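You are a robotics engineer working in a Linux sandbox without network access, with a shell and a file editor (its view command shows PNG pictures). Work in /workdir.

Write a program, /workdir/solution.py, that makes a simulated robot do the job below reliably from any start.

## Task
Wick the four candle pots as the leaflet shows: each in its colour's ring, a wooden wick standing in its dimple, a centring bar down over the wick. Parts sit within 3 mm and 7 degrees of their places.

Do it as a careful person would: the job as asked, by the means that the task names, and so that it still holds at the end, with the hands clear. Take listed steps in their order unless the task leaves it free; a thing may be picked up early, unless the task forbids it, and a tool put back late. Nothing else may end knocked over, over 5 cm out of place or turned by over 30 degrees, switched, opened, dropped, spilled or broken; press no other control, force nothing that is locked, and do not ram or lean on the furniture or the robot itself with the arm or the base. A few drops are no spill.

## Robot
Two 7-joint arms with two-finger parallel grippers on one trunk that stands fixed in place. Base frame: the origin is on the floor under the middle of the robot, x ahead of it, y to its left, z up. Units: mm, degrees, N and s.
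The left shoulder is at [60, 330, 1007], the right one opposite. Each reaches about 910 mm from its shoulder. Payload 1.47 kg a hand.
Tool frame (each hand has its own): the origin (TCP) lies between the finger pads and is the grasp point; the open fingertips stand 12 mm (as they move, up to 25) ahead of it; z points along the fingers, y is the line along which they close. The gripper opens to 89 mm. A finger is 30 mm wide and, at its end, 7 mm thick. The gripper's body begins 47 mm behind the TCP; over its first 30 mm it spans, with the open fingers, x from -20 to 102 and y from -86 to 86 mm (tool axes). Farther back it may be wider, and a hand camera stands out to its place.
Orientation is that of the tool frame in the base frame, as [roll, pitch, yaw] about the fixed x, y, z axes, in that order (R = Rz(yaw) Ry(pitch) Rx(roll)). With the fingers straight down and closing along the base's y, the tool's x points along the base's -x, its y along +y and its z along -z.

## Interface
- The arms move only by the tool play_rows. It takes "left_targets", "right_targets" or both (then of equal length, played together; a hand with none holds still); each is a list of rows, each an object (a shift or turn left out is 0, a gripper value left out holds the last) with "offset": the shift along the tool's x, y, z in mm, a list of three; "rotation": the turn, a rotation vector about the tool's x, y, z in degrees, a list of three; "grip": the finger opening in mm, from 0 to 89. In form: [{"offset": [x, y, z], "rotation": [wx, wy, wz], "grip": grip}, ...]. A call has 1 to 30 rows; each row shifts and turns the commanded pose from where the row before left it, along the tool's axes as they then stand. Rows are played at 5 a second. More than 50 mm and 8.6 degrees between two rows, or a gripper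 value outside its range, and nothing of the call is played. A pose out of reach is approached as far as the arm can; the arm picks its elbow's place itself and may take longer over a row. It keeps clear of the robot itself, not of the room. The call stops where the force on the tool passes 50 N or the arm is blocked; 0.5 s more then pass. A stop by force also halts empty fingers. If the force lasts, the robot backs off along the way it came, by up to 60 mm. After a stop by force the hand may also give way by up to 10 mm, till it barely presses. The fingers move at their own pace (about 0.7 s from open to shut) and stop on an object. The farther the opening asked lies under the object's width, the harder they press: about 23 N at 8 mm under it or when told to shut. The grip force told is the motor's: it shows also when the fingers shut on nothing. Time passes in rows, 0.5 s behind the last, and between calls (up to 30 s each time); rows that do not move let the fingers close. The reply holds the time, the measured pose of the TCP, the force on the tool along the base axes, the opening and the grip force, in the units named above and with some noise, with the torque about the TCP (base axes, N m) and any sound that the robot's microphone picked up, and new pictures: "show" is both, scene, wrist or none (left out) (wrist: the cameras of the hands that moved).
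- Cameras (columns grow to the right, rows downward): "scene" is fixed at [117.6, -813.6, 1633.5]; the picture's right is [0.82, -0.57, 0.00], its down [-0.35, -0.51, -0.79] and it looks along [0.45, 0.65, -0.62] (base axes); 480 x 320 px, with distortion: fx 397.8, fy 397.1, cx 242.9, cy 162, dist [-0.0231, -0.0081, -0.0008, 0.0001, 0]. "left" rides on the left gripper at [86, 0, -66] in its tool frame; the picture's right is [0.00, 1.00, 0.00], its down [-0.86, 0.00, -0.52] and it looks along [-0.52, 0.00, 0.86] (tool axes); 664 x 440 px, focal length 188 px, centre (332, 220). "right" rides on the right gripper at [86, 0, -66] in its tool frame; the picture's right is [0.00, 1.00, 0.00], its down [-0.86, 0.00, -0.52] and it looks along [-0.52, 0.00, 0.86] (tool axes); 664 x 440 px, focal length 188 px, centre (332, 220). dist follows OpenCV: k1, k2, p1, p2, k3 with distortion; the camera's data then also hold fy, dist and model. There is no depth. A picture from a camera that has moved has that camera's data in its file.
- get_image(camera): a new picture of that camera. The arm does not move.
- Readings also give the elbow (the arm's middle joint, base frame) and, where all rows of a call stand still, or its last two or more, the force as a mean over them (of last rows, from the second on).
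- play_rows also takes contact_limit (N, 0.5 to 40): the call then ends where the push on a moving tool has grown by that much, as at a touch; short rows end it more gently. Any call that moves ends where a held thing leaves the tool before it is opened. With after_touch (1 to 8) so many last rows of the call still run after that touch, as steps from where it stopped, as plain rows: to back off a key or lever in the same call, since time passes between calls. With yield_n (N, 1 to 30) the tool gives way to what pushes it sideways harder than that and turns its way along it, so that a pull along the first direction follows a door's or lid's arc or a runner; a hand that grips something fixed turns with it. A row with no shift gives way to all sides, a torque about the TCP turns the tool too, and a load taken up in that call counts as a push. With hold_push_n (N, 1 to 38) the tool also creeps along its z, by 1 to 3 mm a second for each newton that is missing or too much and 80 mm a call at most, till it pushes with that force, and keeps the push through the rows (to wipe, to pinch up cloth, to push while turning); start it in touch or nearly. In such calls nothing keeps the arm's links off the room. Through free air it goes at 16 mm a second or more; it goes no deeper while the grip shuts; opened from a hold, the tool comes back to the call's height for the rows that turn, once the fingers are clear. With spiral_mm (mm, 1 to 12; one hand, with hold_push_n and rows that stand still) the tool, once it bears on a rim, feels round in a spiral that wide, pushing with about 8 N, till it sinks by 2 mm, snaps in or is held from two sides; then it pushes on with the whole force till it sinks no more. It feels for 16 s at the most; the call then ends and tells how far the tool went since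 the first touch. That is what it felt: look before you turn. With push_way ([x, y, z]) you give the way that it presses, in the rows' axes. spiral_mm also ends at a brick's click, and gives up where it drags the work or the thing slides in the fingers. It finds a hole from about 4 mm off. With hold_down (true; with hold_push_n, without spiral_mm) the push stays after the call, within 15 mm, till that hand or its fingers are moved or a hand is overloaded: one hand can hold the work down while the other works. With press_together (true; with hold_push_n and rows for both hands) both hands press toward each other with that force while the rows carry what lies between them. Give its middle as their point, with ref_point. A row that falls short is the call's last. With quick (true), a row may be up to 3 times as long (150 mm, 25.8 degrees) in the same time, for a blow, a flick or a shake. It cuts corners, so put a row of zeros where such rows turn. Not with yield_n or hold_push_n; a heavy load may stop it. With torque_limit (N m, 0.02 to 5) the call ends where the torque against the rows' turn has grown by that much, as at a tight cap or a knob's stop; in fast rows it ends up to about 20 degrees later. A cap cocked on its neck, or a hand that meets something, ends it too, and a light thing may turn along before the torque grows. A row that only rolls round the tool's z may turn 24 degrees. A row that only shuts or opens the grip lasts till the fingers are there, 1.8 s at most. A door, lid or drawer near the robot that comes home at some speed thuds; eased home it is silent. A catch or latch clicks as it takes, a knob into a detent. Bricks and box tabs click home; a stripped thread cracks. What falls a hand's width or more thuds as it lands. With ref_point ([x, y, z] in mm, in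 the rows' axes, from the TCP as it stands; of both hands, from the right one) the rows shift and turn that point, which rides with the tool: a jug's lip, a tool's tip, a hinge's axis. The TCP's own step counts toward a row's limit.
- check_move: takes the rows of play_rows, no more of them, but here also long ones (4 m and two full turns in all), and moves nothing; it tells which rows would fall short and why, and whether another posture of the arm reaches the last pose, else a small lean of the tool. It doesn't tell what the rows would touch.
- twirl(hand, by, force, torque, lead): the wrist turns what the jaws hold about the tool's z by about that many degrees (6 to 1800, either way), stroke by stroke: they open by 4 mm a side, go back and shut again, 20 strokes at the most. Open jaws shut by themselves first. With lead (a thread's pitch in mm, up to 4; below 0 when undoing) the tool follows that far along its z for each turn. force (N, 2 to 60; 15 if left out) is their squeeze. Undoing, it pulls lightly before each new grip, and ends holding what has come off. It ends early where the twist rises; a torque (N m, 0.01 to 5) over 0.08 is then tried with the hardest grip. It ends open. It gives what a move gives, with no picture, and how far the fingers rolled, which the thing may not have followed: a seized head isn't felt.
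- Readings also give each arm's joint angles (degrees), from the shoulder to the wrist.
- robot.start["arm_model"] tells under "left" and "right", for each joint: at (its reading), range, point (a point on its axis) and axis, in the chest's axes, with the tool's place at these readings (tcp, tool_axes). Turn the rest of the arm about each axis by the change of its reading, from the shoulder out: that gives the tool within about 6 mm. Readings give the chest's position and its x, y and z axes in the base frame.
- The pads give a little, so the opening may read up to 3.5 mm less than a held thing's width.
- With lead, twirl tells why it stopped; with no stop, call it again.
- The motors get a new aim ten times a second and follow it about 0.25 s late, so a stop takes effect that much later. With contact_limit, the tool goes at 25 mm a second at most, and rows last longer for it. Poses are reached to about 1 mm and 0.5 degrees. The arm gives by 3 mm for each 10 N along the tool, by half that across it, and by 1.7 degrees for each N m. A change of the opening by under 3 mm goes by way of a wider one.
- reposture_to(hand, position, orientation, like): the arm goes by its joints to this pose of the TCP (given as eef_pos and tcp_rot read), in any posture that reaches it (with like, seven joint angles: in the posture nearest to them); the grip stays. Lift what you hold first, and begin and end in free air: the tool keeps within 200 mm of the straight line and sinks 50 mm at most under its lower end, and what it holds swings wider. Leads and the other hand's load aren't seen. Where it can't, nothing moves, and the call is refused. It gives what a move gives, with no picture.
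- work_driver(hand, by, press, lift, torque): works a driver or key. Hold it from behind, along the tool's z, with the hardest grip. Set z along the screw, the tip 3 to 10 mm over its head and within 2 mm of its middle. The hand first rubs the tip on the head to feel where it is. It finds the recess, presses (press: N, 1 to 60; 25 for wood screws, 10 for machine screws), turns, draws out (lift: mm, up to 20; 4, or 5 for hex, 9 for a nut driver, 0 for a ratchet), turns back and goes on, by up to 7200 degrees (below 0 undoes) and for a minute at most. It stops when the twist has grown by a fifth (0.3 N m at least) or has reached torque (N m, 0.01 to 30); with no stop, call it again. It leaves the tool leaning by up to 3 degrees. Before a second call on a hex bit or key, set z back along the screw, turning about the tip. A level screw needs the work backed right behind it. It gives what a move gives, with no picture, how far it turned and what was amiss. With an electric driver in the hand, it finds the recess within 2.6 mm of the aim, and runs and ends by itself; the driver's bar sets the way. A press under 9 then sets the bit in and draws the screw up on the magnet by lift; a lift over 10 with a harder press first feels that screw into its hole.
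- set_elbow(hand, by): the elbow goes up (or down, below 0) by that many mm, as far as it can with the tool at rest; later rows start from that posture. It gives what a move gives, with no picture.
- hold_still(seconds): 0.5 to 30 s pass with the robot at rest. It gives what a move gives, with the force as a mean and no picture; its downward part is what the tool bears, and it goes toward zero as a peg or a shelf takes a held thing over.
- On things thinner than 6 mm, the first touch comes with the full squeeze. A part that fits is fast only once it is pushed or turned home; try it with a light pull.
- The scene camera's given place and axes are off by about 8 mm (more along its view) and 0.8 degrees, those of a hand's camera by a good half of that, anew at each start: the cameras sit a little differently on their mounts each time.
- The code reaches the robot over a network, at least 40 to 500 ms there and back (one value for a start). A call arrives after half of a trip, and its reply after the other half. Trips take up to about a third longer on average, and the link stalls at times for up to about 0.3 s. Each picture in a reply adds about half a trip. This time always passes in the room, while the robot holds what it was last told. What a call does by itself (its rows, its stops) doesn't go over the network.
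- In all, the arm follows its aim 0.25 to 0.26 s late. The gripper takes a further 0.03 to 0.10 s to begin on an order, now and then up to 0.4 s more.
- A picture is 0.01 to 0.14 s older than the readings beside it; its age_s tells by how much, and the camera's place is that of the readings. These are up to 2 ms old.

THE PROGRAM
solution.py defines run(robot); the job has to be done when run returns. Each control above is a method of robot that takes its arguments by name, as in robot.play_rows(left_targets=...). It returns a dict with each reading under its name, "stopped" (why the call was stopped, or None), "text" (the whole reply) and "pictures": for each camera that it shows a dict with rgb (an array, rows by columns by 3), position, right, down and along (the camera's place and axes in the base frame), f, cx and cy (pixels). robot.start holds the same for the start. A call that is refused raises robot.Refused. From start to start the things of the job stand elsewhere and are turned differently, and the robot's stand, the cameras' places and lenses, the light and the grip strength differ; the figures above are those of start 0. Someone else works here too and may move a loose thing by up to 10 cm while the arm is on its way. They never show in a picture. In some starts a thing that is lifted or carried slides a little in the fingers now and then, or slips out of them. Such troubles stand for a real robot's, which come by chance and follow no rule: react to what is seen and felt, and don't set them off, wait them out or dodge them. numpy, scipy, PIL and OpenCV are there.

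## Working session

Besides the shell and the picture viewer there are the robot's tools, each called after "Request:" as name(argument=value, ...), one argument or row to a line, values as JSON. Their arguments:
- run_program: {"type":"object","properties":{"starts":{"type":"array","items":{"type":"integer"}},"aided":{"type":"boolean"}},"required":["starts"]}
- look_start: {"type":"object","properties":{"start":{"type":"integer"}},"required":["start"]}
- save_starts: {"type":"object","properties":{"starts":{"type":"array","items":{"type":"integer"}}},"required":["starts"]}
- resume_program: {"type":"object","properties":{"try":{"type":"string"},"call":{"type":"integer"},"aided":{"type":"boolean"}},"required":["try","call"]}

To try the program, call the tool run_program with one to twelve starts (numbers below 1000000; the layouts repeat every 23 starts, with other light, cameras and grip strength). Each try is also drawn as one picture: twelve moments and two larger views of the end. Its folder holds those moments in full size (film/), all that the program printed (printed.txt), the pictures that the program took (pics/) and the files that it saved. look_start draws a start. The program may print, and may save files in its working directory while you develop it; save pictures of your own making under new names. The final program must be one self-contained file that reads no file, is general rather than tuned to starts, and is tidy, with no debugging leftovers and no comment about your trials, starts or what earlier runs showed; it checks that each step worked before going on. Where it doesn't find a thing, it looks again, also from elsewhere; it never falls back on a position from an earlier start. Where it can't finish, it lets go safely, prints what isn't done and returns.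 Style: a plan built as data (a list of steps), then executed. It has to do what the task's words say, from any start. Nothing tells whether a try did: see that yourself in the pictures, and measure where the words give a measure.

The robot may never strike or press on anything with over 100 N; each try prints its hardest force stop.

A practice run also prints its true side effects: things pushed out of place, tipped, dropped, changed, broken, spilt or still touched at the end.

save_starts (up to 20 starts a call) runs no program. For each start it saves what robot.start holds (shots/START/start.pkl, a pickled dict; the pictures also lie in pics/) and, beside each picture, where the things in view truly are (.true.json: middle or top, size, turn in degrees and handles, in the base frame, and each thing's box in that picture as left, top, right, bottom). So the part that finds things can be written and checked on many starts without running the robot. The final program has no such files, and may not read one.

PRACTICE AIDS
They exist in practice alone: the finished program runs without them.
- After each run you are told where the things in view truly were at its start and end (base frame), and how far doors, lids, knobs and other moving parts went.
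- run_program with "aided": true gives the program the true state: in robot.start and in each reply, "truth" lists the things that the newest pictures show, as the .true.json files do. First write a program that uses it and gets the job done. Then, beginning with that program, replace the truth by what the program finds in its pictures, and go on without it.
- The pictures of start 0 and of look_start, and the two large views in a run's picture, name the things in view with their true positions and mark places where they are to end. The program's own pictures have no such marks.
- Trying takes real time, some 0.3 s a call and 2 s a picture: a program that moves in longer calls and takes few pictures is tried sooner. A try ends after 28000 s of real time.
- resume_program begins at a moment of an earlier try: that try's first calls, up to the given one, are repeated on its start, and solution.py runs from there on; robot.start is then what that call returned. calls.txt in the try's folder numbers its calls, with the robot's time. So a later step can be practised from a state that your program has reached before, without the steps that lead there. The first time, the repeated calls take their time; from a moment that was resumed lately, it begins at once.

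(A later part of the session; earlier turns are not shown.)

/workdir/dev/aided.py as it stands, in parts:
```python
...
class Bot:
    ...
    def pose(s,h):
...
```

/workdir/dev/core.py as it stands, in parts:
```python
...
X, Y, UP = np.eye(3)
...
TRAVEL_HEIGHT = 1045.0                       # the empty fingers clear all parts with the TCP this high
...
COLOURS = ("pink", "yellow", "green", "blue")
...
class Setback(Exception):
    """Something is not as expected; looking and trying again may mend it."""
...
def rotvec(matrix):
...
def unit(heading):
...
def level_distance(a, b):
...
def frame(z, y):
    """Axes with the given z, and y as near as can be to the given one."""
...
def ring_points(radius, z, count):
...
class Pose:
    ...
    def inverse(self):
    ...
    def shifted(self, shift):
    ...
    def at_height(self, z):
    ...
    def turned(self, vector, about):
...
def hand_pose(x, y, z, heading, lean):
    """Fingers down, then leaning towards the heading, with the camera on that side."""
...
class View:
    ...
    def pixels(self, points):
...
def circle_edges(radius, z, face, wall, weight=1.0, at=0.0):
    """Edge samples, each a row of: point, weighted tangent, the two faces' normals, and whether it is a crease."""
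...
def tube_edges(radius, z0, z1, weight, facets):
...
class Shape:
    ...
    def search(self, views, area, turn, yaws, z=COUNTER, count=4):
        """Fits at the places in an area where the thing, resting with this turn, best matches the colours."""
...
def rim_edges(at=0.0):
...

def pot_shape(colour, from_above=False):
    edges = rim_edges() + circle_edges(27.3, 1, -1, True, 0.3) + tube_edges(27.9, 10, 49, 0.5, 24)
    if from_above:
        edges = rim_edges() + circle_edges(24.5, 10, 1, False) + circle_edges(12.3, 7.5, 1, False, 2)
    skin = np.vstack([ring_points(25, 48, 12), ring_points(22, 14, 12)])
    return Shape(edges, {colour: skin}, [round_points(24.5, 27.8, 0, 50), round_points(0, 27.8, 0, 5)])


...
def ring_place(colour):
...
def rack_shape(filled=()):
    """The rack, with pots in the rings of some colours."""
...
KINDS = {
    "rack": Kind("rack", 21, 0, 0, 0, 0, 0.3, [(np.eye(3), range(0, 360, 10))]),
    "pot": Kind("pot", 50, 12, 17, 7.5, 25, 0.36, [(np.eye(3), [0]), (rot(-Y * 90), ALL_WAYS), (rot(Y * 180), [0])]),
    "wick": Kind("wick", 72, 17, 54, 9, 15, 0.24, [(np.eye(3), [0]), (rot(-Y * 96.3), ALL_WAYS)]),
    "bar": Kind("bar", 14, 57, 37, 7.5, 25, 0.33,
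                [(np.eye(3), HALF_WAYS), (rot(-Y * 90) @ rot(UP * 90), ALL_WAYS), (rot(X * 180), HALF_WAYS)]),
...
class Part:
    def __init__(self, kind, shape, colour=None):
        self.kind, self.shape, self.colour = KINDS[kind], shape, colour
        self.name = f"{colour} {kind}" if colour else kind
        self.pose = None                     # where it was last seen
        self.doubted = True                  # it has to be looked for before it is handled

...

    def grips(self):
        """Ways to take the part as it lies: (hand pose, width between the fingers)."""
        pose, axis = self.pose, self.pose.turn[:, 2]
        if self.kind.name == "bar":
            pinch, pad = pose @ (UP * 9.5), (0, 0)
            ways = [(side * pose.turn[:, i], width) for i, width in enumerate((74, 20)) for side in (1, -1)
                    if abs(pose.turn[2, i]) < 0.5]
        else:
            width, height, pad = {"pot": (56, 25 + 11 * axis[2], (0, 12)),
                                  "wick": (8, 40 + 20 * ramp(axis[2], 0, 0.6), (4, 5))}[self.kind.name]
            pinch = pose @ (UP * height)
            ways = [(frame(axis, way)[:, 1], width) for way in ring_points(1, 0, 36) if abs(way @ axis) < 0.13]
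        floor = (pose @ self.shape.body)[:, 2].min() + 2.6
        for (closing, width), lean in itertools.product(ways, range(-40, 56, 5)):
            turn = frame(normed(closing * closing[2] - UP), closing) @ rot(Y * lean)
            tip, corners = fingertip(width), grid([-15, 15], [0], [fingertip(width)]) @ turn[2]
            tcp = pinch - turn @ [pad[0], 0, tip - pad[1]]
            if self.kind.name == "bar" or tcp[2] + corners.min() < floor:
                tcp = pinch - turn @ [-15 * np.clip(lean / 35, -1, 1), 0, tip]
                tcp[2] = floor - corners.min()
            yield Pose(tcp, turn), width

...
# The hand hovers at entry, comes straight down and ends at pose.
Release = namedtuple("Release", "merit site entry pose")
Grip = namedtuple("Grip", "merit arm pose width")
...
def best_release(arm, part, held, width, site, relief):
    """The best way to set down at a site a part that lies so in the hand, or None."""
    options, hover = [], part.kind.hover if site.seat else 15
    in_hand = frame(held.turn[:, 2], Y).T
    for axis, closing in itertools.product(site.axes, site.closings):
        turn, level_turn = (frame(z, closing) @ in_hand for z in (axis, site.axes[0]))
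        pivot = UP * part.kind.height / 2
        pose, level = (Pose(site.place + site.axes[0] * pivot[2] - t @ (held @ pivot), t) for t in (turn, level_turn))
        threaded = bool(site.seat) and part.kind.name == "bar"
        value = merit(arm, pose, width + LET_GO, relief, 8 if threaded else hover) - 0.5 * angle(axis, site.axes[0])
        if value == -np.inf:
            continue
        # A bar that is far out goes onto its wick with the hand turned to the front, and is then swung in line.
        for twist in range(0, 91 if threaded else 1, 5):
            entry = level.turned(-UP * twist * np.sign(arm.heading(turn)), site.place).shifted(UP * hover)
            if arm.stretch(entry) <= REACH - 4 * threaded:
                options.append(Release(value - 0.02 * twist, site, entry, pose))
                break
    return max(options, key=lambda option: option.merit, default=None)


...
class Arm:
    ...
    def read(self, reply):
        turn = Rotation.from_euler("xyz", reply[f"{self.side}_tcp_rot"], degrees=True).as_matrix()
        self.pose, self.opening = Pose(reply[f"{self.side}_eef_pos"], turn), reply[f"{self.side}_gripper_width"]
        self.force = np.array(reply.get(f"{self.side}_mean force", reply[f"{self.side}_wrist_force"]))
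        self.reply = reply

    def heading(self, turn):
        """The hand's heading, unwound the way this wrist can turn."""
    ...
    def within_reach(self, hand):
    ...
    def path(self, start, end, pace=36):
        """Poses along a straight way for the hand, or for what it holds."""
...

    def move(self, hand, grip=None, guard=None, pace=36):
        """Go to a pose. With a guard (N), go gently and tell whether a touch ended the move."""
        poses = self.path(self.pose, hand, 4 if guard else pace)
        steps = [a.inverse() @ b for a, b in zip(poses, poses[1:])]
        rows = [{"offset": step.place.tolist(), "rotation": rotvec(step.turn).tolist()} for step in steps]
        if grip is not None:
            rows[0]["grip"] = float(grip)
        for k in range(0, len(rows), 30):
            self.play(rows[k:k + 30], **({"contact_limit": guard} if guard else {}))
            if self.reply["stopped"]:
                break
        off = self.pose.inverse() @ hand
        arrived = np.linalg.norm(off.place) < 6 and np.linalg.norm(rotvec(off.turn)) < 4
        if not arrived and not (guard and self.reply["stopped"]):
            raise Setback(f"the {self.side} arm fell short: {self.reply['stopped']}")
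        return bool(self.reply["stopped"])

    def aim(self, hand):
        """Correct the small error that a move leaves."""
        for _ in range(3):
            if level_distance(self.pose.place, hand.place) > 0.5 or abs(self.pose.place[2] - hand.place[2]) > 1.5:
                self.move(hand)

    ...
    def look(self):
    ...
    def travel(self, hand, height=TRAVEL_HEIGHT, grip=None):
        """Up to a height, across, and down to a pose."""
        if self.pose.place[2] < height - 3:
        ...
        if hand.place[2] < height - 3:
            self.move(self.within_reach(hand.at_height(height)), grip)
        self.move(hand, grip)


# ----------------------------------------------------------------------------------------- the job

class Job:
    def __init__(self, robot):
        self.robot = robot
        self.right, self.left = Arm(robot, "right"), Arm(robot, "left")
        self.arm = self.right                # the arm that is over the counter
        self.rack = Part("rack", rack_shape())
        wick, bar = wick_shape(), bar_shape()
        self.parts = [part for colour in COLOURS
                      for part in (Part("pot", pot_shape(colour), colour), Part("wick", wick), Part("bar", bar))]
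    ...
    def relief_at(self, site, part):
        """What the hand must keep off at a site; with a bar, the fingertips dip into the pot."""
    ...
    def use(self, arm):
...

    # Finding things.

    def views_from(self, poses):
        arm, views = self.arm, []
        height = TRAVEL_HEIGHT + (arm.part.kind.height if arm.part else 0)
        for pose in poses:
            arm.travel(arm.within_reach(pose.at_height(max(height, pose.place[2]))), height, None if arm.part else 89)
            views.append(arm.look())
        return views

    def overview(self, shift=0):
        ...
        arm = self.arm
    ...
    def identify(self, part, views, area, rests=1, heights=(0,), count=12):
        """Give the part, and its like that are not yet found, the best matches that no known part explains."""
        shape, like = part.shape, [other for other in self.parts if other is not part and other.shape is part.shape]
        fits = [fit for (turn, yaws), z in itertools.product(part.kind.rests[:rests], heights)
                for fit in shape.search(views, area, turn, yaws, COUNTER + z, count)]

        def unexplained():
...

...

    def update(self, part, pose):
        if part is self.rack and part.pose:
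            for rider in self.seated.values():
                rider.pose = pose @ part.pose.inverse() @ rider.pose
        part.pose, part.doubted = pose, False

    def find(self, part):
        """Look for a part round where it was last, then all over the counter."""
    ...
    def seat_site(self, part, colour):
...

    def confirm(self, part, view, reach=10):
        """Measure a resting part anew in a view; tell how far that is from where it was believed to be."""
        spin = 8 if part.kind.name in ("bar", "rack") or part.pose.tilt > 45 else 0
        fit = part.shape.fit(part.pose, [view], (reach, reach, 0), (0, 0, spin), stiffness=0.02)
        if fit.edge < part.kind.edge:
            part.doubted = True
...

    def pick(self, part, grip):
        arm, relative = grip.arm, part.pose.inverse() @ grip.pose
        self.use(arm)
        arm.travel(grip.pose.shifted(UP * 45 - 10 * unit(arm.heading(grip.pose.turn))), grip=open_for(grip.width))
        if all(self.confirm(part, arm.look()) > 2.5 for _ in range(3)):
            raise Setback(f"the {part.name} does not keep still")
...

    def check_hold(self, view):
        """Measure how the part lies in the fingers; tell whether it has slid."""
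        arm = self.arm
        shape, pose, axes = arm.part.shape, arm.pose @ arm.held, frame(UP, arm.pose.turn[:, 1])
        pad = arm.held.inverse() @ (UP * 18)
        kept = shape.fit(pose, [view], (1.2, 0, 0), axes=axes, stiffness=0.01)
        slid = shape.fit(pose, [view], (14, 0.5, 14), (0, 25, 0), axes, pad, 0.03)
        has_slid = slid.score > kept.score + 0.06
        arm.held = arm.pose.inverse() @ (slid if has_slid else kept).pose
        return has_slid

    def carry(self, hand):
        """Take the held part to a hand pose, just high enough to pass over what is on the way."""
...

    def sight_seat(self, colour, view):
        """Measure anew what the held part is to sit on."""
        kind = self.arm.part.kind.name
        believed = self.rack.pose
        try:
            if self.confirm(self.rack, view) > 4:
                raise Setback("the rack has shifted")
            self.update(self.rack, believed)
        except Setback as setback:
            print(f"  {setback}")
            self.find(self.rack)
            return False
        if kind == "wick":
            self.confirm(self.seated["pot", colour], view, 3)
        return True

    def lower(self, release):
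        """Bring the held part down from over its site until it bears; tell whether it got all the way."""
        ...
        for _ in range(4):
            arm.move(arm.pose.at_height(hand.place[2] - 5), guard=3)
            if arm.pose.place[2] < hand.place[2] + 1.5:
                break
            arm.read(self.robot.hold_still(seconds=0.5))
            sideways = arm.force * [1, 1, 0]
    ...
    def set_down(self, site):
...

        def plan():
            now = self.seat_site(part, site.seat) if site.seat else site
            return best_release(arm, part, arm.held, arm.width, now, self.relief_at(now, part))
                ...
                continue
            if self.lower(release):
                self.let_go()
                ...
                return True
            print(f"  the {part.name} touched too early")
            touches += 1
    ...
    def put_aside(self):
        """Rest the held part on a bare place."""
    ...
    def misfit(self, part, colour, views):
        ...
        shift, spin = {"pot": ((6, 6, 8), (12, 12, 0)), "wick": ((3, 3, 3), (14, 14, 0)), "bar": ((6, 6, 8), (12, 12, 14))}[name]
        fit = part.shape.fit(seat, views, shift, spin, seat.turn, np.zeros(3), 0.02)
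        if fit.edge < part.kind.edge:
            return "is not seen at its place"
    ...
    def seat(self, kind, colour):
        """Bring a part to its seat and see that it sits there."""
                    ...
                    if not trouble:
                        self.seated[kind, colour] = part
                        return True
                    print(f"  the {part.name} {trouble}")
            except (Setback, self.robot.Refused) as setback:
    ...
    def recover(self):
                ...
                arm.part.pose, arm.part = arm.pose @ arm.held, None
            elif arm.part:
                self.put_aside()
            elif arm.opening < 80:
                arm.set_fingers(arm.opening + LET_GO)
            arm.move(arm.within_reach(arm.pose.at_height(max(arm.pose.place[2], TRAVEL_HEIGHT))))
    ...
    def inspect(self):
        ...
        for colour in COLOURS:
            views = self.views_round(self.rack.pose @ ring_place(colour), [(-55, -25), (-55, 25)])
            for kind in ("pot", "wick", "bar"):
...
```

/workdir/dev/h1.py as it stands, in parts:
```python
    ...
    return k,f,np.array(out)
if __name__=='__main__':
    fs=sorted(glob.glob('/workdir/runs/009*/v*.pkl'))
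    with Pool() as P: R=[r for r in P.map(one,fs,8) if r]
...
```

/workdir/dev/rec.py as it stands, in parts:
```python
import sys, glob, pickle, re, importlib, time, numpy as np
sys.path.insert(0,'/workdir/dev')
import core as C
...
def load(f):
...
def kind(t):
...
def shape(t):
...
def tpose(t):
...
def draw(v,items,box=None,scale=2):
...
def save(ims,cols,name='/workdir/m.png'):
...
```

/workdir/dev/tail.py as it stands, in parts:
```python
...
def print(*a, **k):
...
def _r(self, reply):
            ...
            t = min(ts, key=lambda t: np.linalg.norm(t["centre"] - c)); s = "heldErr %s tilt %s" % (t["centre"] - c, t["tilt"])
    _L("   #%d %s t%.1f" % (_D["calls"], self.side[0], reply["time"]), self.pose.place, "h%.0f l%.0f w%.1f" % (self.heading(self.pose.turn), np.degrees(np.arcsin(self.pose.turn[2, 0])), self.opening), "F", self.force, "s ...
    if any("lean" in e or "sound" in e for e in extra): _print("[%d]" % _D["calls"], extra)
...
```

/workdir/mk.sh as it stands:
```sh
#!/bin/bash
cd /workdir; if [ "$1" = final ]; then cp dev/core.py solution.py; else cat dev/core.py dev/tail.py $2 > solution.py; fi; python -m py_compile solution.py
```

View /workdir/m.png

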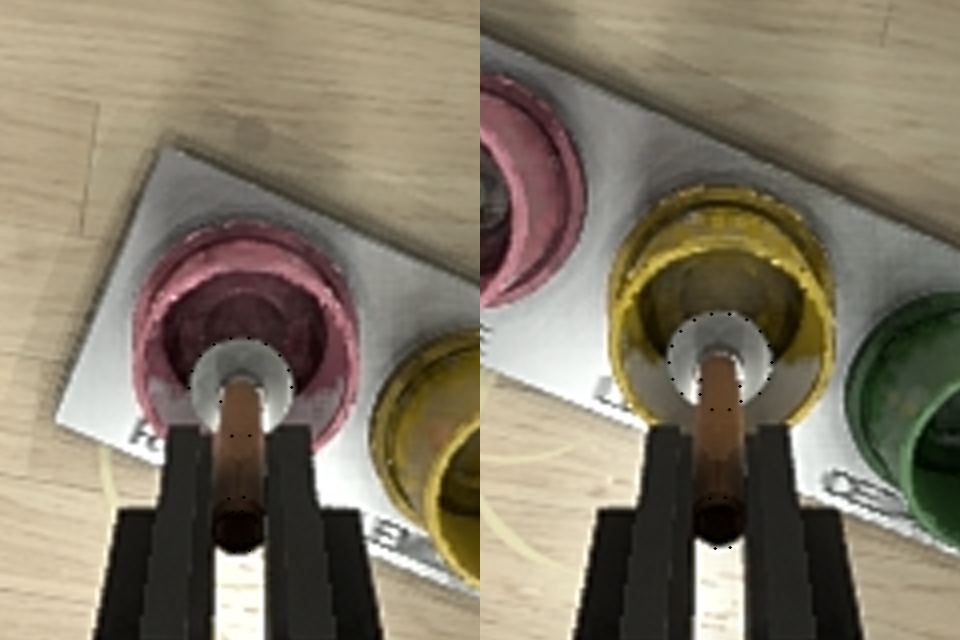

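```bash
cd /workdir && python - <<'E'
p='dev/core.py'; s=open(p).read()
def sub(a,b):
    global s
    assert s.count(a)==1,(a,s.count(a))
    s=s.replace(a,b)
def between(a,b,new):
    global s
    i=s.index(a); j=s.index(b,i); s=s[:i]+new+s[j:]
between('def pot_shape(','    skin = np.vstack([ring_points(25','''def pot_shape(colour, from_above=False):
    floor = circle_edges(24.5, 10, 1, False) + circle_edges(12.3, 7.5, 1, False, 2)
    wall = circle_edges(27.3, 1, -1, True, 0.3) + tube_edges(27.9, 10, 49, 0.5, 24)
    edges = rim_edges() + (floor if from_above else wall)
''')
sub('''        self.kind, self.shape, self.colour = KINDS[kind], shape, colour
''','''        self.kind, self.shape, self.colour = KINDS[kind], shape, colour
        self.shape_in_hand = pot_shape(colour, from_above=True) if kind == "pot" else shape
''')
sub('''        self.reply = reply

''','''        self.reply = reply

''')
sub('''    def move(self, hand, grip=None, guard=None, pace=36):
        """Go to a pose. With a guard (N), go gently and tell whether a touch ended the move."""
        poses = self.path(self.pose, hand, 4 if guard else pace)
''','''    def near(self, hand):
        off = self.pose.inverse() @ hand
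        return np.linalg.norm(off.place) < 6 and np.linalg.norm(rotvec(off.turn)) < 4

    def move(self, hand, grip=None, guard=None, pace=36, again=True):
        """Go to a pose. With a guard (N), go gently and tell whether a touch ended the move."""
        poses = self.path(self.pose, hand, 4 if guard else pace)
''')
between('''        off = self.pose.inverse() @ hand
        arrived''','    def aim(','''        stopped = self.reply["stopped"]
        if self.near(hand) or guard and stopped:
            return bool(stopped)
        if stopped or not again:
            raise Setback(f"the {self.side} arm fell short: {stopped or 'out of reach'}")
        return self.move(hand, grip, guard, pace, again=False)

''')
sub('''        self.move(hand, grip)


# ---''','''        self.move(hand, grip)

    def unwind(self):
        """If the shoulder has wound towards its end, take a plain posture again, high over the counter."""
        if abs(self.reply[f"{self.side}_joint angles"][0]) > 130:
            clear = hand_pose(480, -260 * self.sign, 1220, 0, 10)
            self.travel(clear, 1130)
            orientation = Rotation.from_matrix(clear.turn).as_euler("xyz", degrees=True)
            self.read(self.robot.reposture_to(hand=self.side, position=clear.place.tolist(),
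                                              orientation=orientation.tolist(), like=[10, 0, 0, 90, 0, 80, 10]))


# ---''')
sub('''    # Finding things.

''','''    # Finding things.

    def obstruct(self, views, part):
        """Tell the views which known things may hide this part."""
        arm = self.arm
        bodies = [other.pose @ other.shape.body for other in self.parts if other is not part and not other.doubted]
        for view in views:
            view.obstruct(bodies + ([view.hand @ arm.held @ arm.part.shape.body] if arm.part not in (None, part) else []))

''')
sub('''        shape, like = part.shape, [other for other in self.parts if other is not part and other.shape is part.shape]
''','''        shape, like = part.shape, [other for other in self.parts if other is not part and other.shape is part.shape]
        if part is not self.rack:
            self.obstruct(views, part)
''')
sub('''            for rider in self.seated.values():
                rider.pose = pose @ part.pose.inverse() @ rider.pose
''','''            for rider in self.seated.values():
                rider.pose, rider.doubted = pose @ part.pose.inverse() @ rider.pose, False
''')
sub('''        fit = part.shape.fit(part.pose, [view], (reach, reach, 0), (0, 0, spin), stiffness=0.02)
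''','''        self.obstruct([view], part)
        fit = part.shape.fit(part.pose, [view], (10, 10, 0), (0, 0, spin), stiffness=0.003)
''')
sub('''    def confirm(self, part, view, reach=10):''','''    def confirm(self, part, view):''')
sub('''        self.use(arm)
        arm.travel(grip.pose''','''        self.use(arm)
        arm.unwind()
        arm.travel(grip.pose''')
between('    def check_hold(','    def carry(','''    def check_hold(self, view):
        """Measure how the part lies in the fingers, in case it has slid."""
        arm = self.arm
        pad, axes = arm.held.inverse() @ (UP * 18), frame(UP, arm.pose.turn[:, 1])
        fit = arm.part.shape_in_hand.fit(arm.pose @ arm.held, [view], (14, 0.5, 14), (0, 25, 0), axes, pad,
                                         stiffness=(0.006, 0.01, 0.002, 0, 0.0035, 0))
        arm.held = arm.pose.inverse() @ fit.pose

''')
between('    def sight_seat(','    def lower(','''    def sight_seat(self, colour, view):
        """Measure anew what the held part is to sit on; tell whether that is where it was."""
        support = self.seated.get(("pot", colour), self.rack)
        believed = support.pose
        try:
            if self.confirm(support, view) > 4:
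                raise Setback(f"the {support.name} has shifted")
        except Setback as setback:
            print(f"  {setback}")
            self.update(support, believed)
            self.find(self.rack)
            return False
        if support is self.rack:
            self.update(support, believed)
        return True

''')
between('''        def plan():
            now =''','''            if self.lower(release):''','''        def plan(*closings):
            now = self.seat_site(part, site.seat) if site.seat else site
            return best_release(arm, part, arm.held, arm.width, now._replace(closings=closings or now.closings),
                                self.relief_at(now, part))

        touches, release = 0, plan()
        for _ in range(6):
            if not release or touches == 3:
                break
            arm.unwind()
            self.carry(release.entry)
            view = arm.look()
            self.check_hold(view)
            steady = not site.seat or self.sight_seat(site.seat, view)
            release = steady and plan(release.closing) or plan()
            if not (steady and release and arm.near(release.entry)):
                continue
''')
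sub('''Release = namedtuple("Release", "merit site entry pose")''','''Release = namedtuple("Release", "merit site closing entry pose")''')
sub('''Release(value - 0.02 * twist, site, entry, pose)''','''Release(value - 0.02 * twist, site, closing, entry, pose)''')
sub('''        fit = part.shape.fit(seat, views, shift, spin, seat.turn, np.zeros(3), 0.02)
''','''        self.obstruct(views, part)
        fit = part.shape.fit(seat, views, shift, spin, seat.turn, np.zeros(3), stiffness=0.003)
''')
sub('''                        self.seated[kind, colour] = part
''','''                        self.seated[kind, colour] = part
                        self.rack.shape = rack_shape([colour for _, colour in self.seated])
''')
sub('''            elif arm.part:
                self.put_aside()
            elif arm.opening''','''            elif arm.part:
                arm.move(arm.within_reach(arm.pose.at_height(max(arm.pose.place[2], TRAVEL_HEIGHT))))
                self.put_aside()
            elif arm.opening''')
open(p,'w').write(s)

p='dev/tail.py'; s=open(p).read()
sub('''reply["left_elbow"] if self.side == "left" else "")''','''"J", np.round(reply[self.side + "_joint angles"]).astype(int), reply["left_elbow"] if self.side == "left" else "")
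    if _D["calls"] > 800 and not _D.get("cap"): _D["cap"] = 1; raise RuntimeError("call cap")''')
sub('(reply.get("stopped") or "")[:90]','(reply.get("stopped") or "").replace("the force on the tool changed by as much as was asked", "touch")[:70]')
s+='''_unwind = Arm.unwind
def _uw(self):
    j = self.reply[self.side + "_joint angles"]
    _unwind(self)
    if abs(j[0]) > 130: print("unwound", j, self.reply[self.side + "_joint angles"])
Arm.unwind = _uw
_ch = Job.check_hold
def _chh(self, view):
    a = self.arm.held; _ch(self, view); b = self.arm.held; m = self.arm.part.shape.middle
    d, r = np.linalg.norm(a @ m - b @ m), np.linalg.norm(rotvec(a.turn.T @ b.turn))
    if d > 3 or r > 4: print("slid %s %.0fmm %.0fdeg" % (self.arm.part.name, d, r))
Job.check_hold = _chh
'''
open(p,'w').write(s)
E
cat > dev/h4.py <<'E'
# offline: sightings and inspections with occlusion, on recorded views with the true state as the belief
import sys; sys.path.insert(0,'/workdir/dev')
from rec import *
from multiprocessing import Pool
cv2.setNumThreads(1)
def one(f):
    d=pickle.load(open(f,'rb'))
    if d['mount'] is None: return
    last=int(sorted(glob.glob(f[:f.rindex('/')]+'/v*.pkl'))[-1][-8:-4])
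    insp=d['call']>last-16
    if not insp and not (d['held'] and d['place'][2]<(1063 if d['held'][0]=='wick' else 1044)): return
    d,v=load(f); T=[t for t in d['truth'] if kind(t)]
    rk=[t for t in T if kind(t)=='rack']
    if not rk: return
    rk=rk[0]; P=[(t,tpose(t)) for t in T if kind(t)!='rack']
    out=[]
    def ob(x): v.obstruct([p@shape(t).body for t,p in P if t is not x])
    if insp:
        for t,p in P:
            if p.place[2]>915 and level_distance(p.place,d['place']+unit(15)*55)<45:
                ob(t); sh=shape(t); k=kind(t)
                shift, spin = {"pot": ((6, 6, 8), (12, 12, 0)), "wick": ((3, 3, 3), (14, 14, 0)), "bar": ((6, 6, 8), (12, 12, 14))}[k]
                r=sh.fit(p,[v],shift,spin,p.turn,np.zeros(3),.003); top=UP*KINDS[k].height
                out.append(('insp '+k,f,r.edge,r.colour,*(r.pose@top-p@top),r.pose.tilt))
        return out
    k=d['held'][0].split()[-1]; held=v.hand@Pose(*d['held'][1:])
    if k=='pot':
        rp=tpose(rk); cs=[rp@ring_place(c) for c in COLOURS]
        if min(level_distance(c,held.place) for c in cs)>10:
            rp=rp.turned(UP*180,rp.place-rp.turn@[0,5,0])
        filled=[t['name'].split()[0] for t,p in P if kind(t)=='pot' and abs(p.place[2]-922)<2]
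        ob(None); r=rack_shape(filled).fit(rp,[v],(10,10,0),(0,0,8),stiffness=.003)
        return [('rack',f,r.edge,r.colour,*(r.pose.place-rp.place),0)]
    for t,p in P:
        if kind(t)=='pot' and level_distance(p.place,held.place)<10:
            ob(t); r=shape(t).fit(p,[v],(10,10,0),stiffness=.003)
            out.append(('pot under '+k,f,r.edge,r.colour,*(r.pose.place-p.place),0))
        if kind(t)=='wick' and k=='bar' and level_distance(p.place,held.place)<10:
            ob(t); r=shape(t).fit(p,[v],(0,0,0),(8,8,0),pivot=np.zeros(3),stiffness=.003)
            out.append(('wick under '+k,f,r.edge,r.colour,*((r.pose@(UP*72))-p@(UP*72)),0))
    return out
if __name__=='__main__':
    fs=sorted(glob.glob('/workdir/runs/009*/v*.pkl'))
    with Pool() as P: R=[x for r in P.map(one,fs,8) if r for x in r]
    np.set_printoptions(precision=2)
    for k in sorted({r[0] for r in R}):
        A=np.array([r[2:] for r in R if r[0]==k]); print(k,len(A),'e',np.percentile(A[:,0],[0,10,50]),'c',np.percentile(A[:,1],[0,10,50]),'rms',np.sqrt((A[:,2:]**2).mean(0)),'max',abs(A[:,2:]).max(0))
E
OMP_NUM_THREADS=1 timeout 550 python dev/h4.py
```

```text
insp bar 30 e [0.5  0.55 0.59] c [0.62 0.66 0.87] rms [0.62 0.42 1.04 1.34] max [1.34 0.94 2.86 3.63]
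insp pot 48 e [0.45 0.5  0.56] c [0.78 0.9  1.  ] rms [0.78 0.68 2.32 0.82] max [2.02 1.46 5.04 2.16]
insp wick 48 e [0.3  0.32 0.37] c [0.41 0.49 0.73] rms [0.75 0.63 1.56 1.38] max [1.51 1.61 2.98 3.94]
pot under bar 37 e [0.14 0.16 0.41] c [0.   0.   0.33] rms [5.64 8.08 0.   0.  ] max [10. 10.  0.  0.]
pot under wick 24 e [0.39 0.44 0.49] c [0.9  0.91 0.99] rms [2.2  0.49 0.   0.  ] max [7.61 1.68 0.   0.  ]
rack 55 e [0.27 0.56 0.59] c [0.   0.71 0.79] rms [1.54 0.34 0.   0.  ] max [8.82 0.84 0.   0.  ]
wick under bar 37 e [0. 0. 0.] c [0. 0. 0.] rms [0. 0. 0. 0.] max [0. 0. 0. 0.]
```

```bash
cd /workdir && cat >> dev/h4.py <<'E'
    pickle.dump(R,open('/tmp/h4.pkl','wb'))
    for k,key in (('pot under bar',lambda r:r[2]),('pot under wick',lambda r:-abs(r[4])),('rack',lambda r:r[2]),('insp pot',lambda r:-abs(r[6]))):
        for r in sorted([r for r in R if r[0]==k],key=key)[:(37 if 'bar' in k else 4):(3 if 'bar' in k else 1)]: print(k,r[1][14:],np.array(r[2:]))
E
OMP_NUM_THREADS=1 timeout 550 python dev/h4.py | tail -n +8
```

```text
pot under bar 009_start7/v0315.pkl [ 0.14  0.   10.   -1.57  0.    0.  ]
pot under bar 009_start4/v0666.pkl [0.16 0.   9.79 8.91 0.   0.  ]
pot under bar 009_start4/v0662.pkl [0.17 0.   8.28 9.96 0.   0.  ]
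pot under bar 009_start4/v0764.pkl [0.18 0.   9.22 9.38 0.   0.  ]
pot under bar 009_start4/v0982.pkl [0.26 0.   4.93 1.96 0.   0.  ]
pot under bar 009_start4/v0955.pkl [ 0.4   1.   -0.16  9.96  0.    0.  ]
pot under bar 009_start17/v0453.pkl [ 0.41  0.75  2.11 10.    0.    0.  ]
pot under bar 009_start4/v0387.pkl [ 0.43  0.17 -0.73  6.37  0.    0.  ]
pot under bar 009_start7/v0277.pkl [ 0.44  0.27  7.25 -7.05  0.    0.  ]
pot under bar 009_start15/v0799.pkl [0.46 0.33 0.99 7.28 0.   0.  ]
pot under bar 009_start16/v0433.pkl [0.49 0.5  1.13 8.57 0.   0.  ]
pot under bar 009_start16/v0437.pkl [0.5  0.42 1.34 6.73 0.   0.  ]
pot under bar 009_start17/v0428.pkl [0.53 0.92 1.74 9.41 0.   0.  ]
pot under wick 009_start7/v0199.pkl [0.39 0.99 7.61 1.68 0.   0.  ]
pot under wick 009_start15/v0162.pkl [0.45 1.   7.2  0.6  0.   0.  ]
pot under wick 009_start17/v0250.pkl [ 0.59  0.98 -1.43  0.28  0.    0.  ]
pot under wick 009_start7/v0151.pkl [ 0.58  1.   -1.3  -0.79  0.    0.  ]
rack 009_start4/v0221.pkl [0.27 0.   8.82 0.61 0.   0.  ]
rack 009_start4/v0141.pkl [ 0.28  0.    4.75 -0.37  0.    0.  ]
rack 009_start16/v0093.pkl [ 0.54  0.91 -1.1   0.41  0.    0.  ]
rack 009_start16/v0089.pkl [ 0.55  0.88 -0.65  0.84  0.    0.  ]
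insp pot 009_start7/v0578.pkl [ 0.45  0.98 -1.25  0.89  5.04  0.31]
insp pot 009_start12/v0432.pkl [ 0.52  1.   -1.42  1.28  4.86  0.77]
insp pot 009_start16/v0987.pkl [ 0.54  1.   -0.97 -1.12  4.45  0.84]
insp pot 009_start4/v1255.pkl [ 0.49  1.   -1.47  0.96  4.17  0.89]
```

```bash
cd /workdir && cat > dev/h2.py <<'E'
import sys; sys.path.insert(0,'/workdir/dev')
from rec import *
ims=[]
for f in sys.argv[1:]:
    d,v=load(f'/workdir/runs/{f}.pkl'); T=[t for t in d['truth'] if kind(t) not in (None,'rack')]
    P=[(t,tpose(t)) for t in T]; c=d['place']+(0 if d['held'] else unit(15)*55)
    t,p=min([x for x in P if kind(x[0])=='pot'],key=lambda x:level_distance(x[1].place,c))
    v.obstruct([q@shape(u).body for u,q in P if u is not t])
    ims.append(draw(v,[(shape(t),p,(255,255,255))],(252,160,412,340),3))
save(ims,3)
E
python dev/h2.py 009_start7/v0315 009_start17/v0453 009_start16/v0433 009_start7/v0199 009_start7/v0578 009_start12/v0432
```

```text
(no output)
```

View /workdir/m.png

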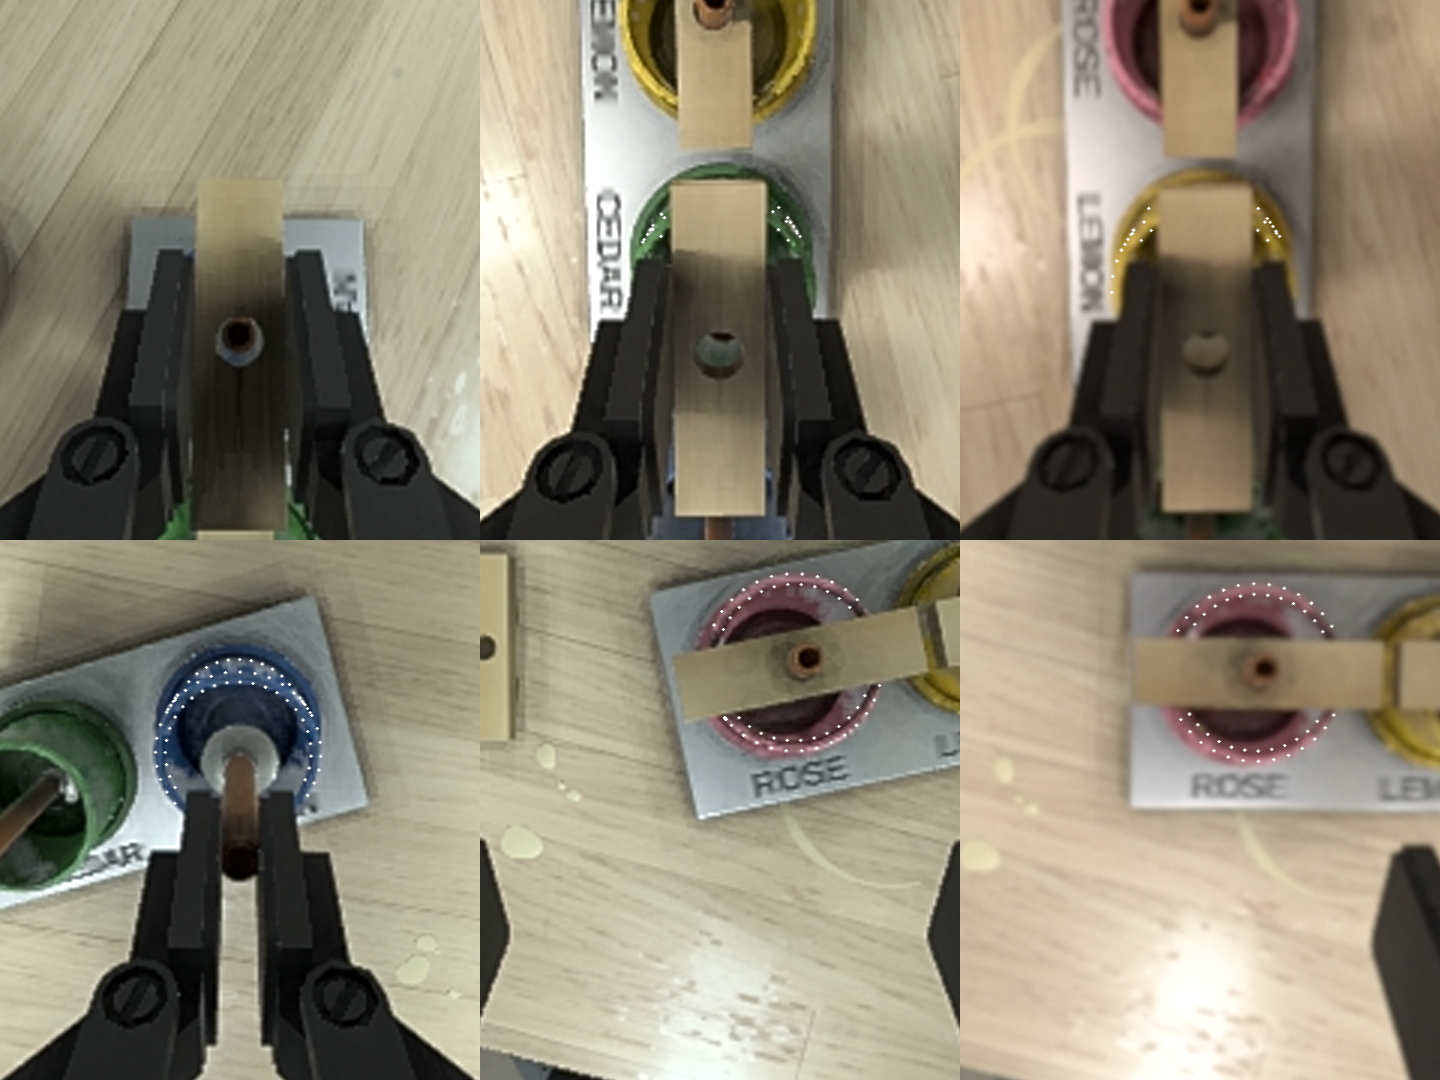

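```bash
cd /workdir && python - <<'E'
p='dev/core.py'; s=open(p).read()
def sub(a,b):
    global s
    assert s.count(a)==1,(a,s.count(a))
    s=s.replace(a,b)
def between(a,b,new):
    global s
    i=s.index(a); j=s.index(b,i); s=s[:i]+new+s[j:]
between('    def sight_seat(','    def lower(','''    def rack_stayed(self, view):
        """Check the rack if enough of it shows in a view, and find it again if it has been moved."""
        believed = self.rack.pose
        if view.free[view.pixels(believed @ self.rack.shape.skin)].mean() < 0.4:
            return True
        fit = self.measure(self.rack, view)
        if fit.edge > self.rack.kind.edge and self.rack.distance(fit.pose) < 4:
            return True
        print("  the rack is not where it was")
        self.find(self.rack)
        return self.rack.distance(believed) < 2

''')
sub('''not site.seat or self.sight_seat(site.seat, view)''','''not site.seat or self.rack_stayed(view)''')
sub('''            if not (steady and release and arm.near(release.entry)):
                continue
''','''            if not (steady and release and arm.near(release.entry)):
                continue
''')
between('    def confirm(','    def pick(','''    def measure(self, part, view):
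        """Fit a resting part near where it is believed to be."""
        spin = 8 if part.kind.name in ("bar", "rack") or part.pose.tilt > 45 else 0
        self.obstruct([view], part)
        return part.shape.fit(part.pose, [view], (10, 10, 0), (0, 0, spin), stiffness=0.003)

    def confirm(self, part, view):
        """Measure a resting part anew; tell how far that is from where it was believed to be."""
        fit = self.measure(part, view)
        if fit.edge < part.kind.edge:
            part.doubted = True
            raise Setback(f"the {part.name} is not where it was")
        moved = part.distance(fit.pose)
        self.update(part, fit.pose)
        return moved

''')
sub('''    def grips(self):
''','''    def distance(self, pose):
        """How far its points lie, at the most, from where they would lie in another pose."""
        return np.linalg.norm(self.pose @ self.shape.skin - pose @ self.shape.skin, axis=1).max()

    def grips(self):
''')
sub('''            for rider in self.seated.values():
                rider.pose, rider.doubted = pose @ part.pose.inverse() @ rider.pose, False
''','''            if part.distance(pose) < 2:
                pose = part.pose
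            for rider in self.seated.values():
                rider.pose = pose @ part.pose.inverse() @ rider.pose
''')
sub('''            arm.move(arm.pose.at_height(hand.place[2] - 5), guard=3)
            if arm.pose.place[2] < hand.place[2] + 1.5:
                break
''','''            if not arm.move(arm.pose.at_height(hand.place[2] - 10), guard=3):
                return False
            if arm.pose.place[2] < hand.place[2] + 2:
                break
''')
sub('''touched too early")''','''did not come to bear at its place")''')
sub('''[(-55, -25), (-55, 25)]''','''[(-65, -40), (-45, 40)]''')
open(p,'w').write(s)
p='dev/h4.py'; s=open(p).read()
i=s.index("    if k=='pot':"); j=s.index("if __name__")
s=s[:i]+'''    rp=tpose(rk)
    if rp.turn[1,0]>0: rp=rp.turned(UP*180,rp.place-rp.turn@[0,5,0])
    filled=[t['name'].split()[0] for t,p in P if kind(t)=='pot' and abs(p.place[2]-922)<2]
    sh=rack_shape(filled)
    if min(level_distance(rp@ring_place(c),held.place) for c in COLOURS)>10: return
    vis=v.free[v.pixels(rp@sh.skin)].mean()
    ob(None); r=sh.fit(rp,[v],(10,10,0),(0,0,8),stiffness=.003)
    r2=sh.fit(rp.shifted([-30,35,0]),[v],(10,10,0),(0,0,8),stiffness=.003)
    return [('rack %s %s'%(k,vis>.4),f,r.edge,r.colour,np.linalg.norm(r.pose@sh.skin-rp@sh.skin,axis=1).max(),vis,r2.edge)]
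'''+s[j:s.index("    pickle.dump(R")]
s=s.replace("if not insp and not (","if insp or not (")
open(p,'w').write(s)
E
OMP_NUM_THREADS=1 timeout 550 python dev/h4.py
```

```text
rack bar False 13 e [0.39 0.42 0.49] c [0.   0.   0.08] rms [2.58 0.2  0.15] max [5.55 0.4  0.26]
rack bar True 24 e [0.49 0.52 0.54] c [0.19 0.25 0.39] rms [1.76 0.64 0.04] max [3.22 0.83 0.08]
rack pot False 1 e [0.62 0.62 0.62] c [0.21 0.21 0.21] rms [0.53 0.35 0.44] max [0.53 0.35 0.44]
rack pot True 52 e [0.54 0.56 0.59] c [0.44 0.73 0.79] rms [1.5  0.91 0.09] max [2.34 1.   0.26]
rack wick True 24 e [0.53 0.54 0.56] c [0.66 0.76 0.87] rms [1.67 0.98 0.05] max [2.93 1.   0.07]
```

```bash
cd /workdir && python - <<'E'
p='dev/core.py'; s=open(p).read()
def sub(a,b):
    global s
    assert s.count(a)==1,(a,s.count(a))
    s=s.replace(a,b)
def between(a,b,new):
    global s
    i=s.index(a); j=s.index(b,i); s=s[:i]+new+s[j:]
between('    def rack_stayed(','    def lower(','''    def check_rack(self, view):
        """If enough of the rack shows in a view and it is not where it was, find it again."""
        if view.free[view.pixels(self.rack.pose @ self.rack.shape.skin)].mean() > 0.4:
            fit = self.measure(self.rack, view)
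            if fit.edge < self.rack.kind.edge or self.rack.distance(fit.pose) > 5:
                print("  the rack is not where it was")
                self.find(self.rack)

''')
between('        def plan(*closings):','''            if self.lower(release):''','''        def plan(earlier=None):
            now = self.seat_site(part, site.seat) if site.seat else site
            if earlier:
                now = now._replace(closings=[max(now.closings, key=lambda closing: closing @ earlier.closing)])
            return best_release(arm, part, arm.held, arm.width, now, self.relief_at(now, part))

        touches, release = 0, plan()
        for arrival in range(6):
            if not release or touches == 3:
                break
            arm.unwind()
            self.carry(release.entry)
            view = arm.look()
            self.check_hold(view)
            if site.seat and not arrival:
                self.check_rack(view)
            release = plan(release) or plan()
            if not release or not arm.near(release.entry):
                continue
''')
open(p,'w').write(s)
E
cat > dev/h5.py <<'E'
import sys; sys.path.insert(0,'/workdir/dev')
from rec import *
for run,a,b in (('009_start15',264,272),('009_start15',799,832),('009_start7',316,324),('009_start4',1040,1048),('009_start16',461,469)):
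    fs=[f for f in sorted(glob.glob(f'/workdir/runs/{run}/v*.pkl')) if a<int(f[-8:-4])<=b][-3:]
    D=[load(f) for f in fs]; V=[v for d,v in D]; rk=[t for d,v in D for t in d['truth'] if kind(t)=='rack'][0]; c=np.array(rk['centre'][:2])
    fits=rack_shape(COLOURS).search(V,(c-140,c+140),np.eye(3),range(0,360,10),910,5)
    print(run,len(V),c,rk['yaw'],[(f.pose.place[:2].round(1),round(np.degrees(np.arctan2(*f.pose.turn[1::-1,0]))),'%.2f %.2f'%(f.edge,f.colour)) for f in sorted(fits,key=lambda f:-f.score)[:2]])
E
python dev/h5.py; ./mk.sh
```

```text
009_start15 3 [ 717. -147.] -85.0 [(array([ 721.1, -146.9]), -84, '0.53 0.78'), (array([ 636.7, -123. ]), -127, '0.29 0.54')]
009_start15 3 [ 717. -147.] -85.0 [(array([ 721.1, -146.8]), -84, '0.49 0.72'), (array([611.5, -97. ]), -145, '0.24 0.38')]
009_start7 3 [ 721. -154.] -63.0 [(array([ 724.3, -151.9]), -63, '0.38 0.57'), (array([ 725.3, -154. ]), -63, '0.26 0.57')]
009_start4 3 [ 663. -158.] -85.0 [(array([ 667. , -157.5]), -85, '0.37 0.61'), (array([ 663. , -158.4]), -83, '0.22 0.46')]
009_start16 3 [ 687. -156.] -102.0 [(array([ 690.7, -156.6]), -102, '0.41 0.64'), (array([ 562.6, -212. ]), -31, '0.28 0.48')]
```

```bash
cd /workdir && sed -i 's/"rack": Kind("rack", 21, 0, 0, 0, 0, 0.3,/"rack": Kind("rack", 21, 0, 0, 0, 0, 0.27,/' dev/core.py && sed -i 's/_D\["calls"\] > 800/_D["calls"] > 650/' dev/tail.py && ./mk.sh
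```

```text
(no output)
```

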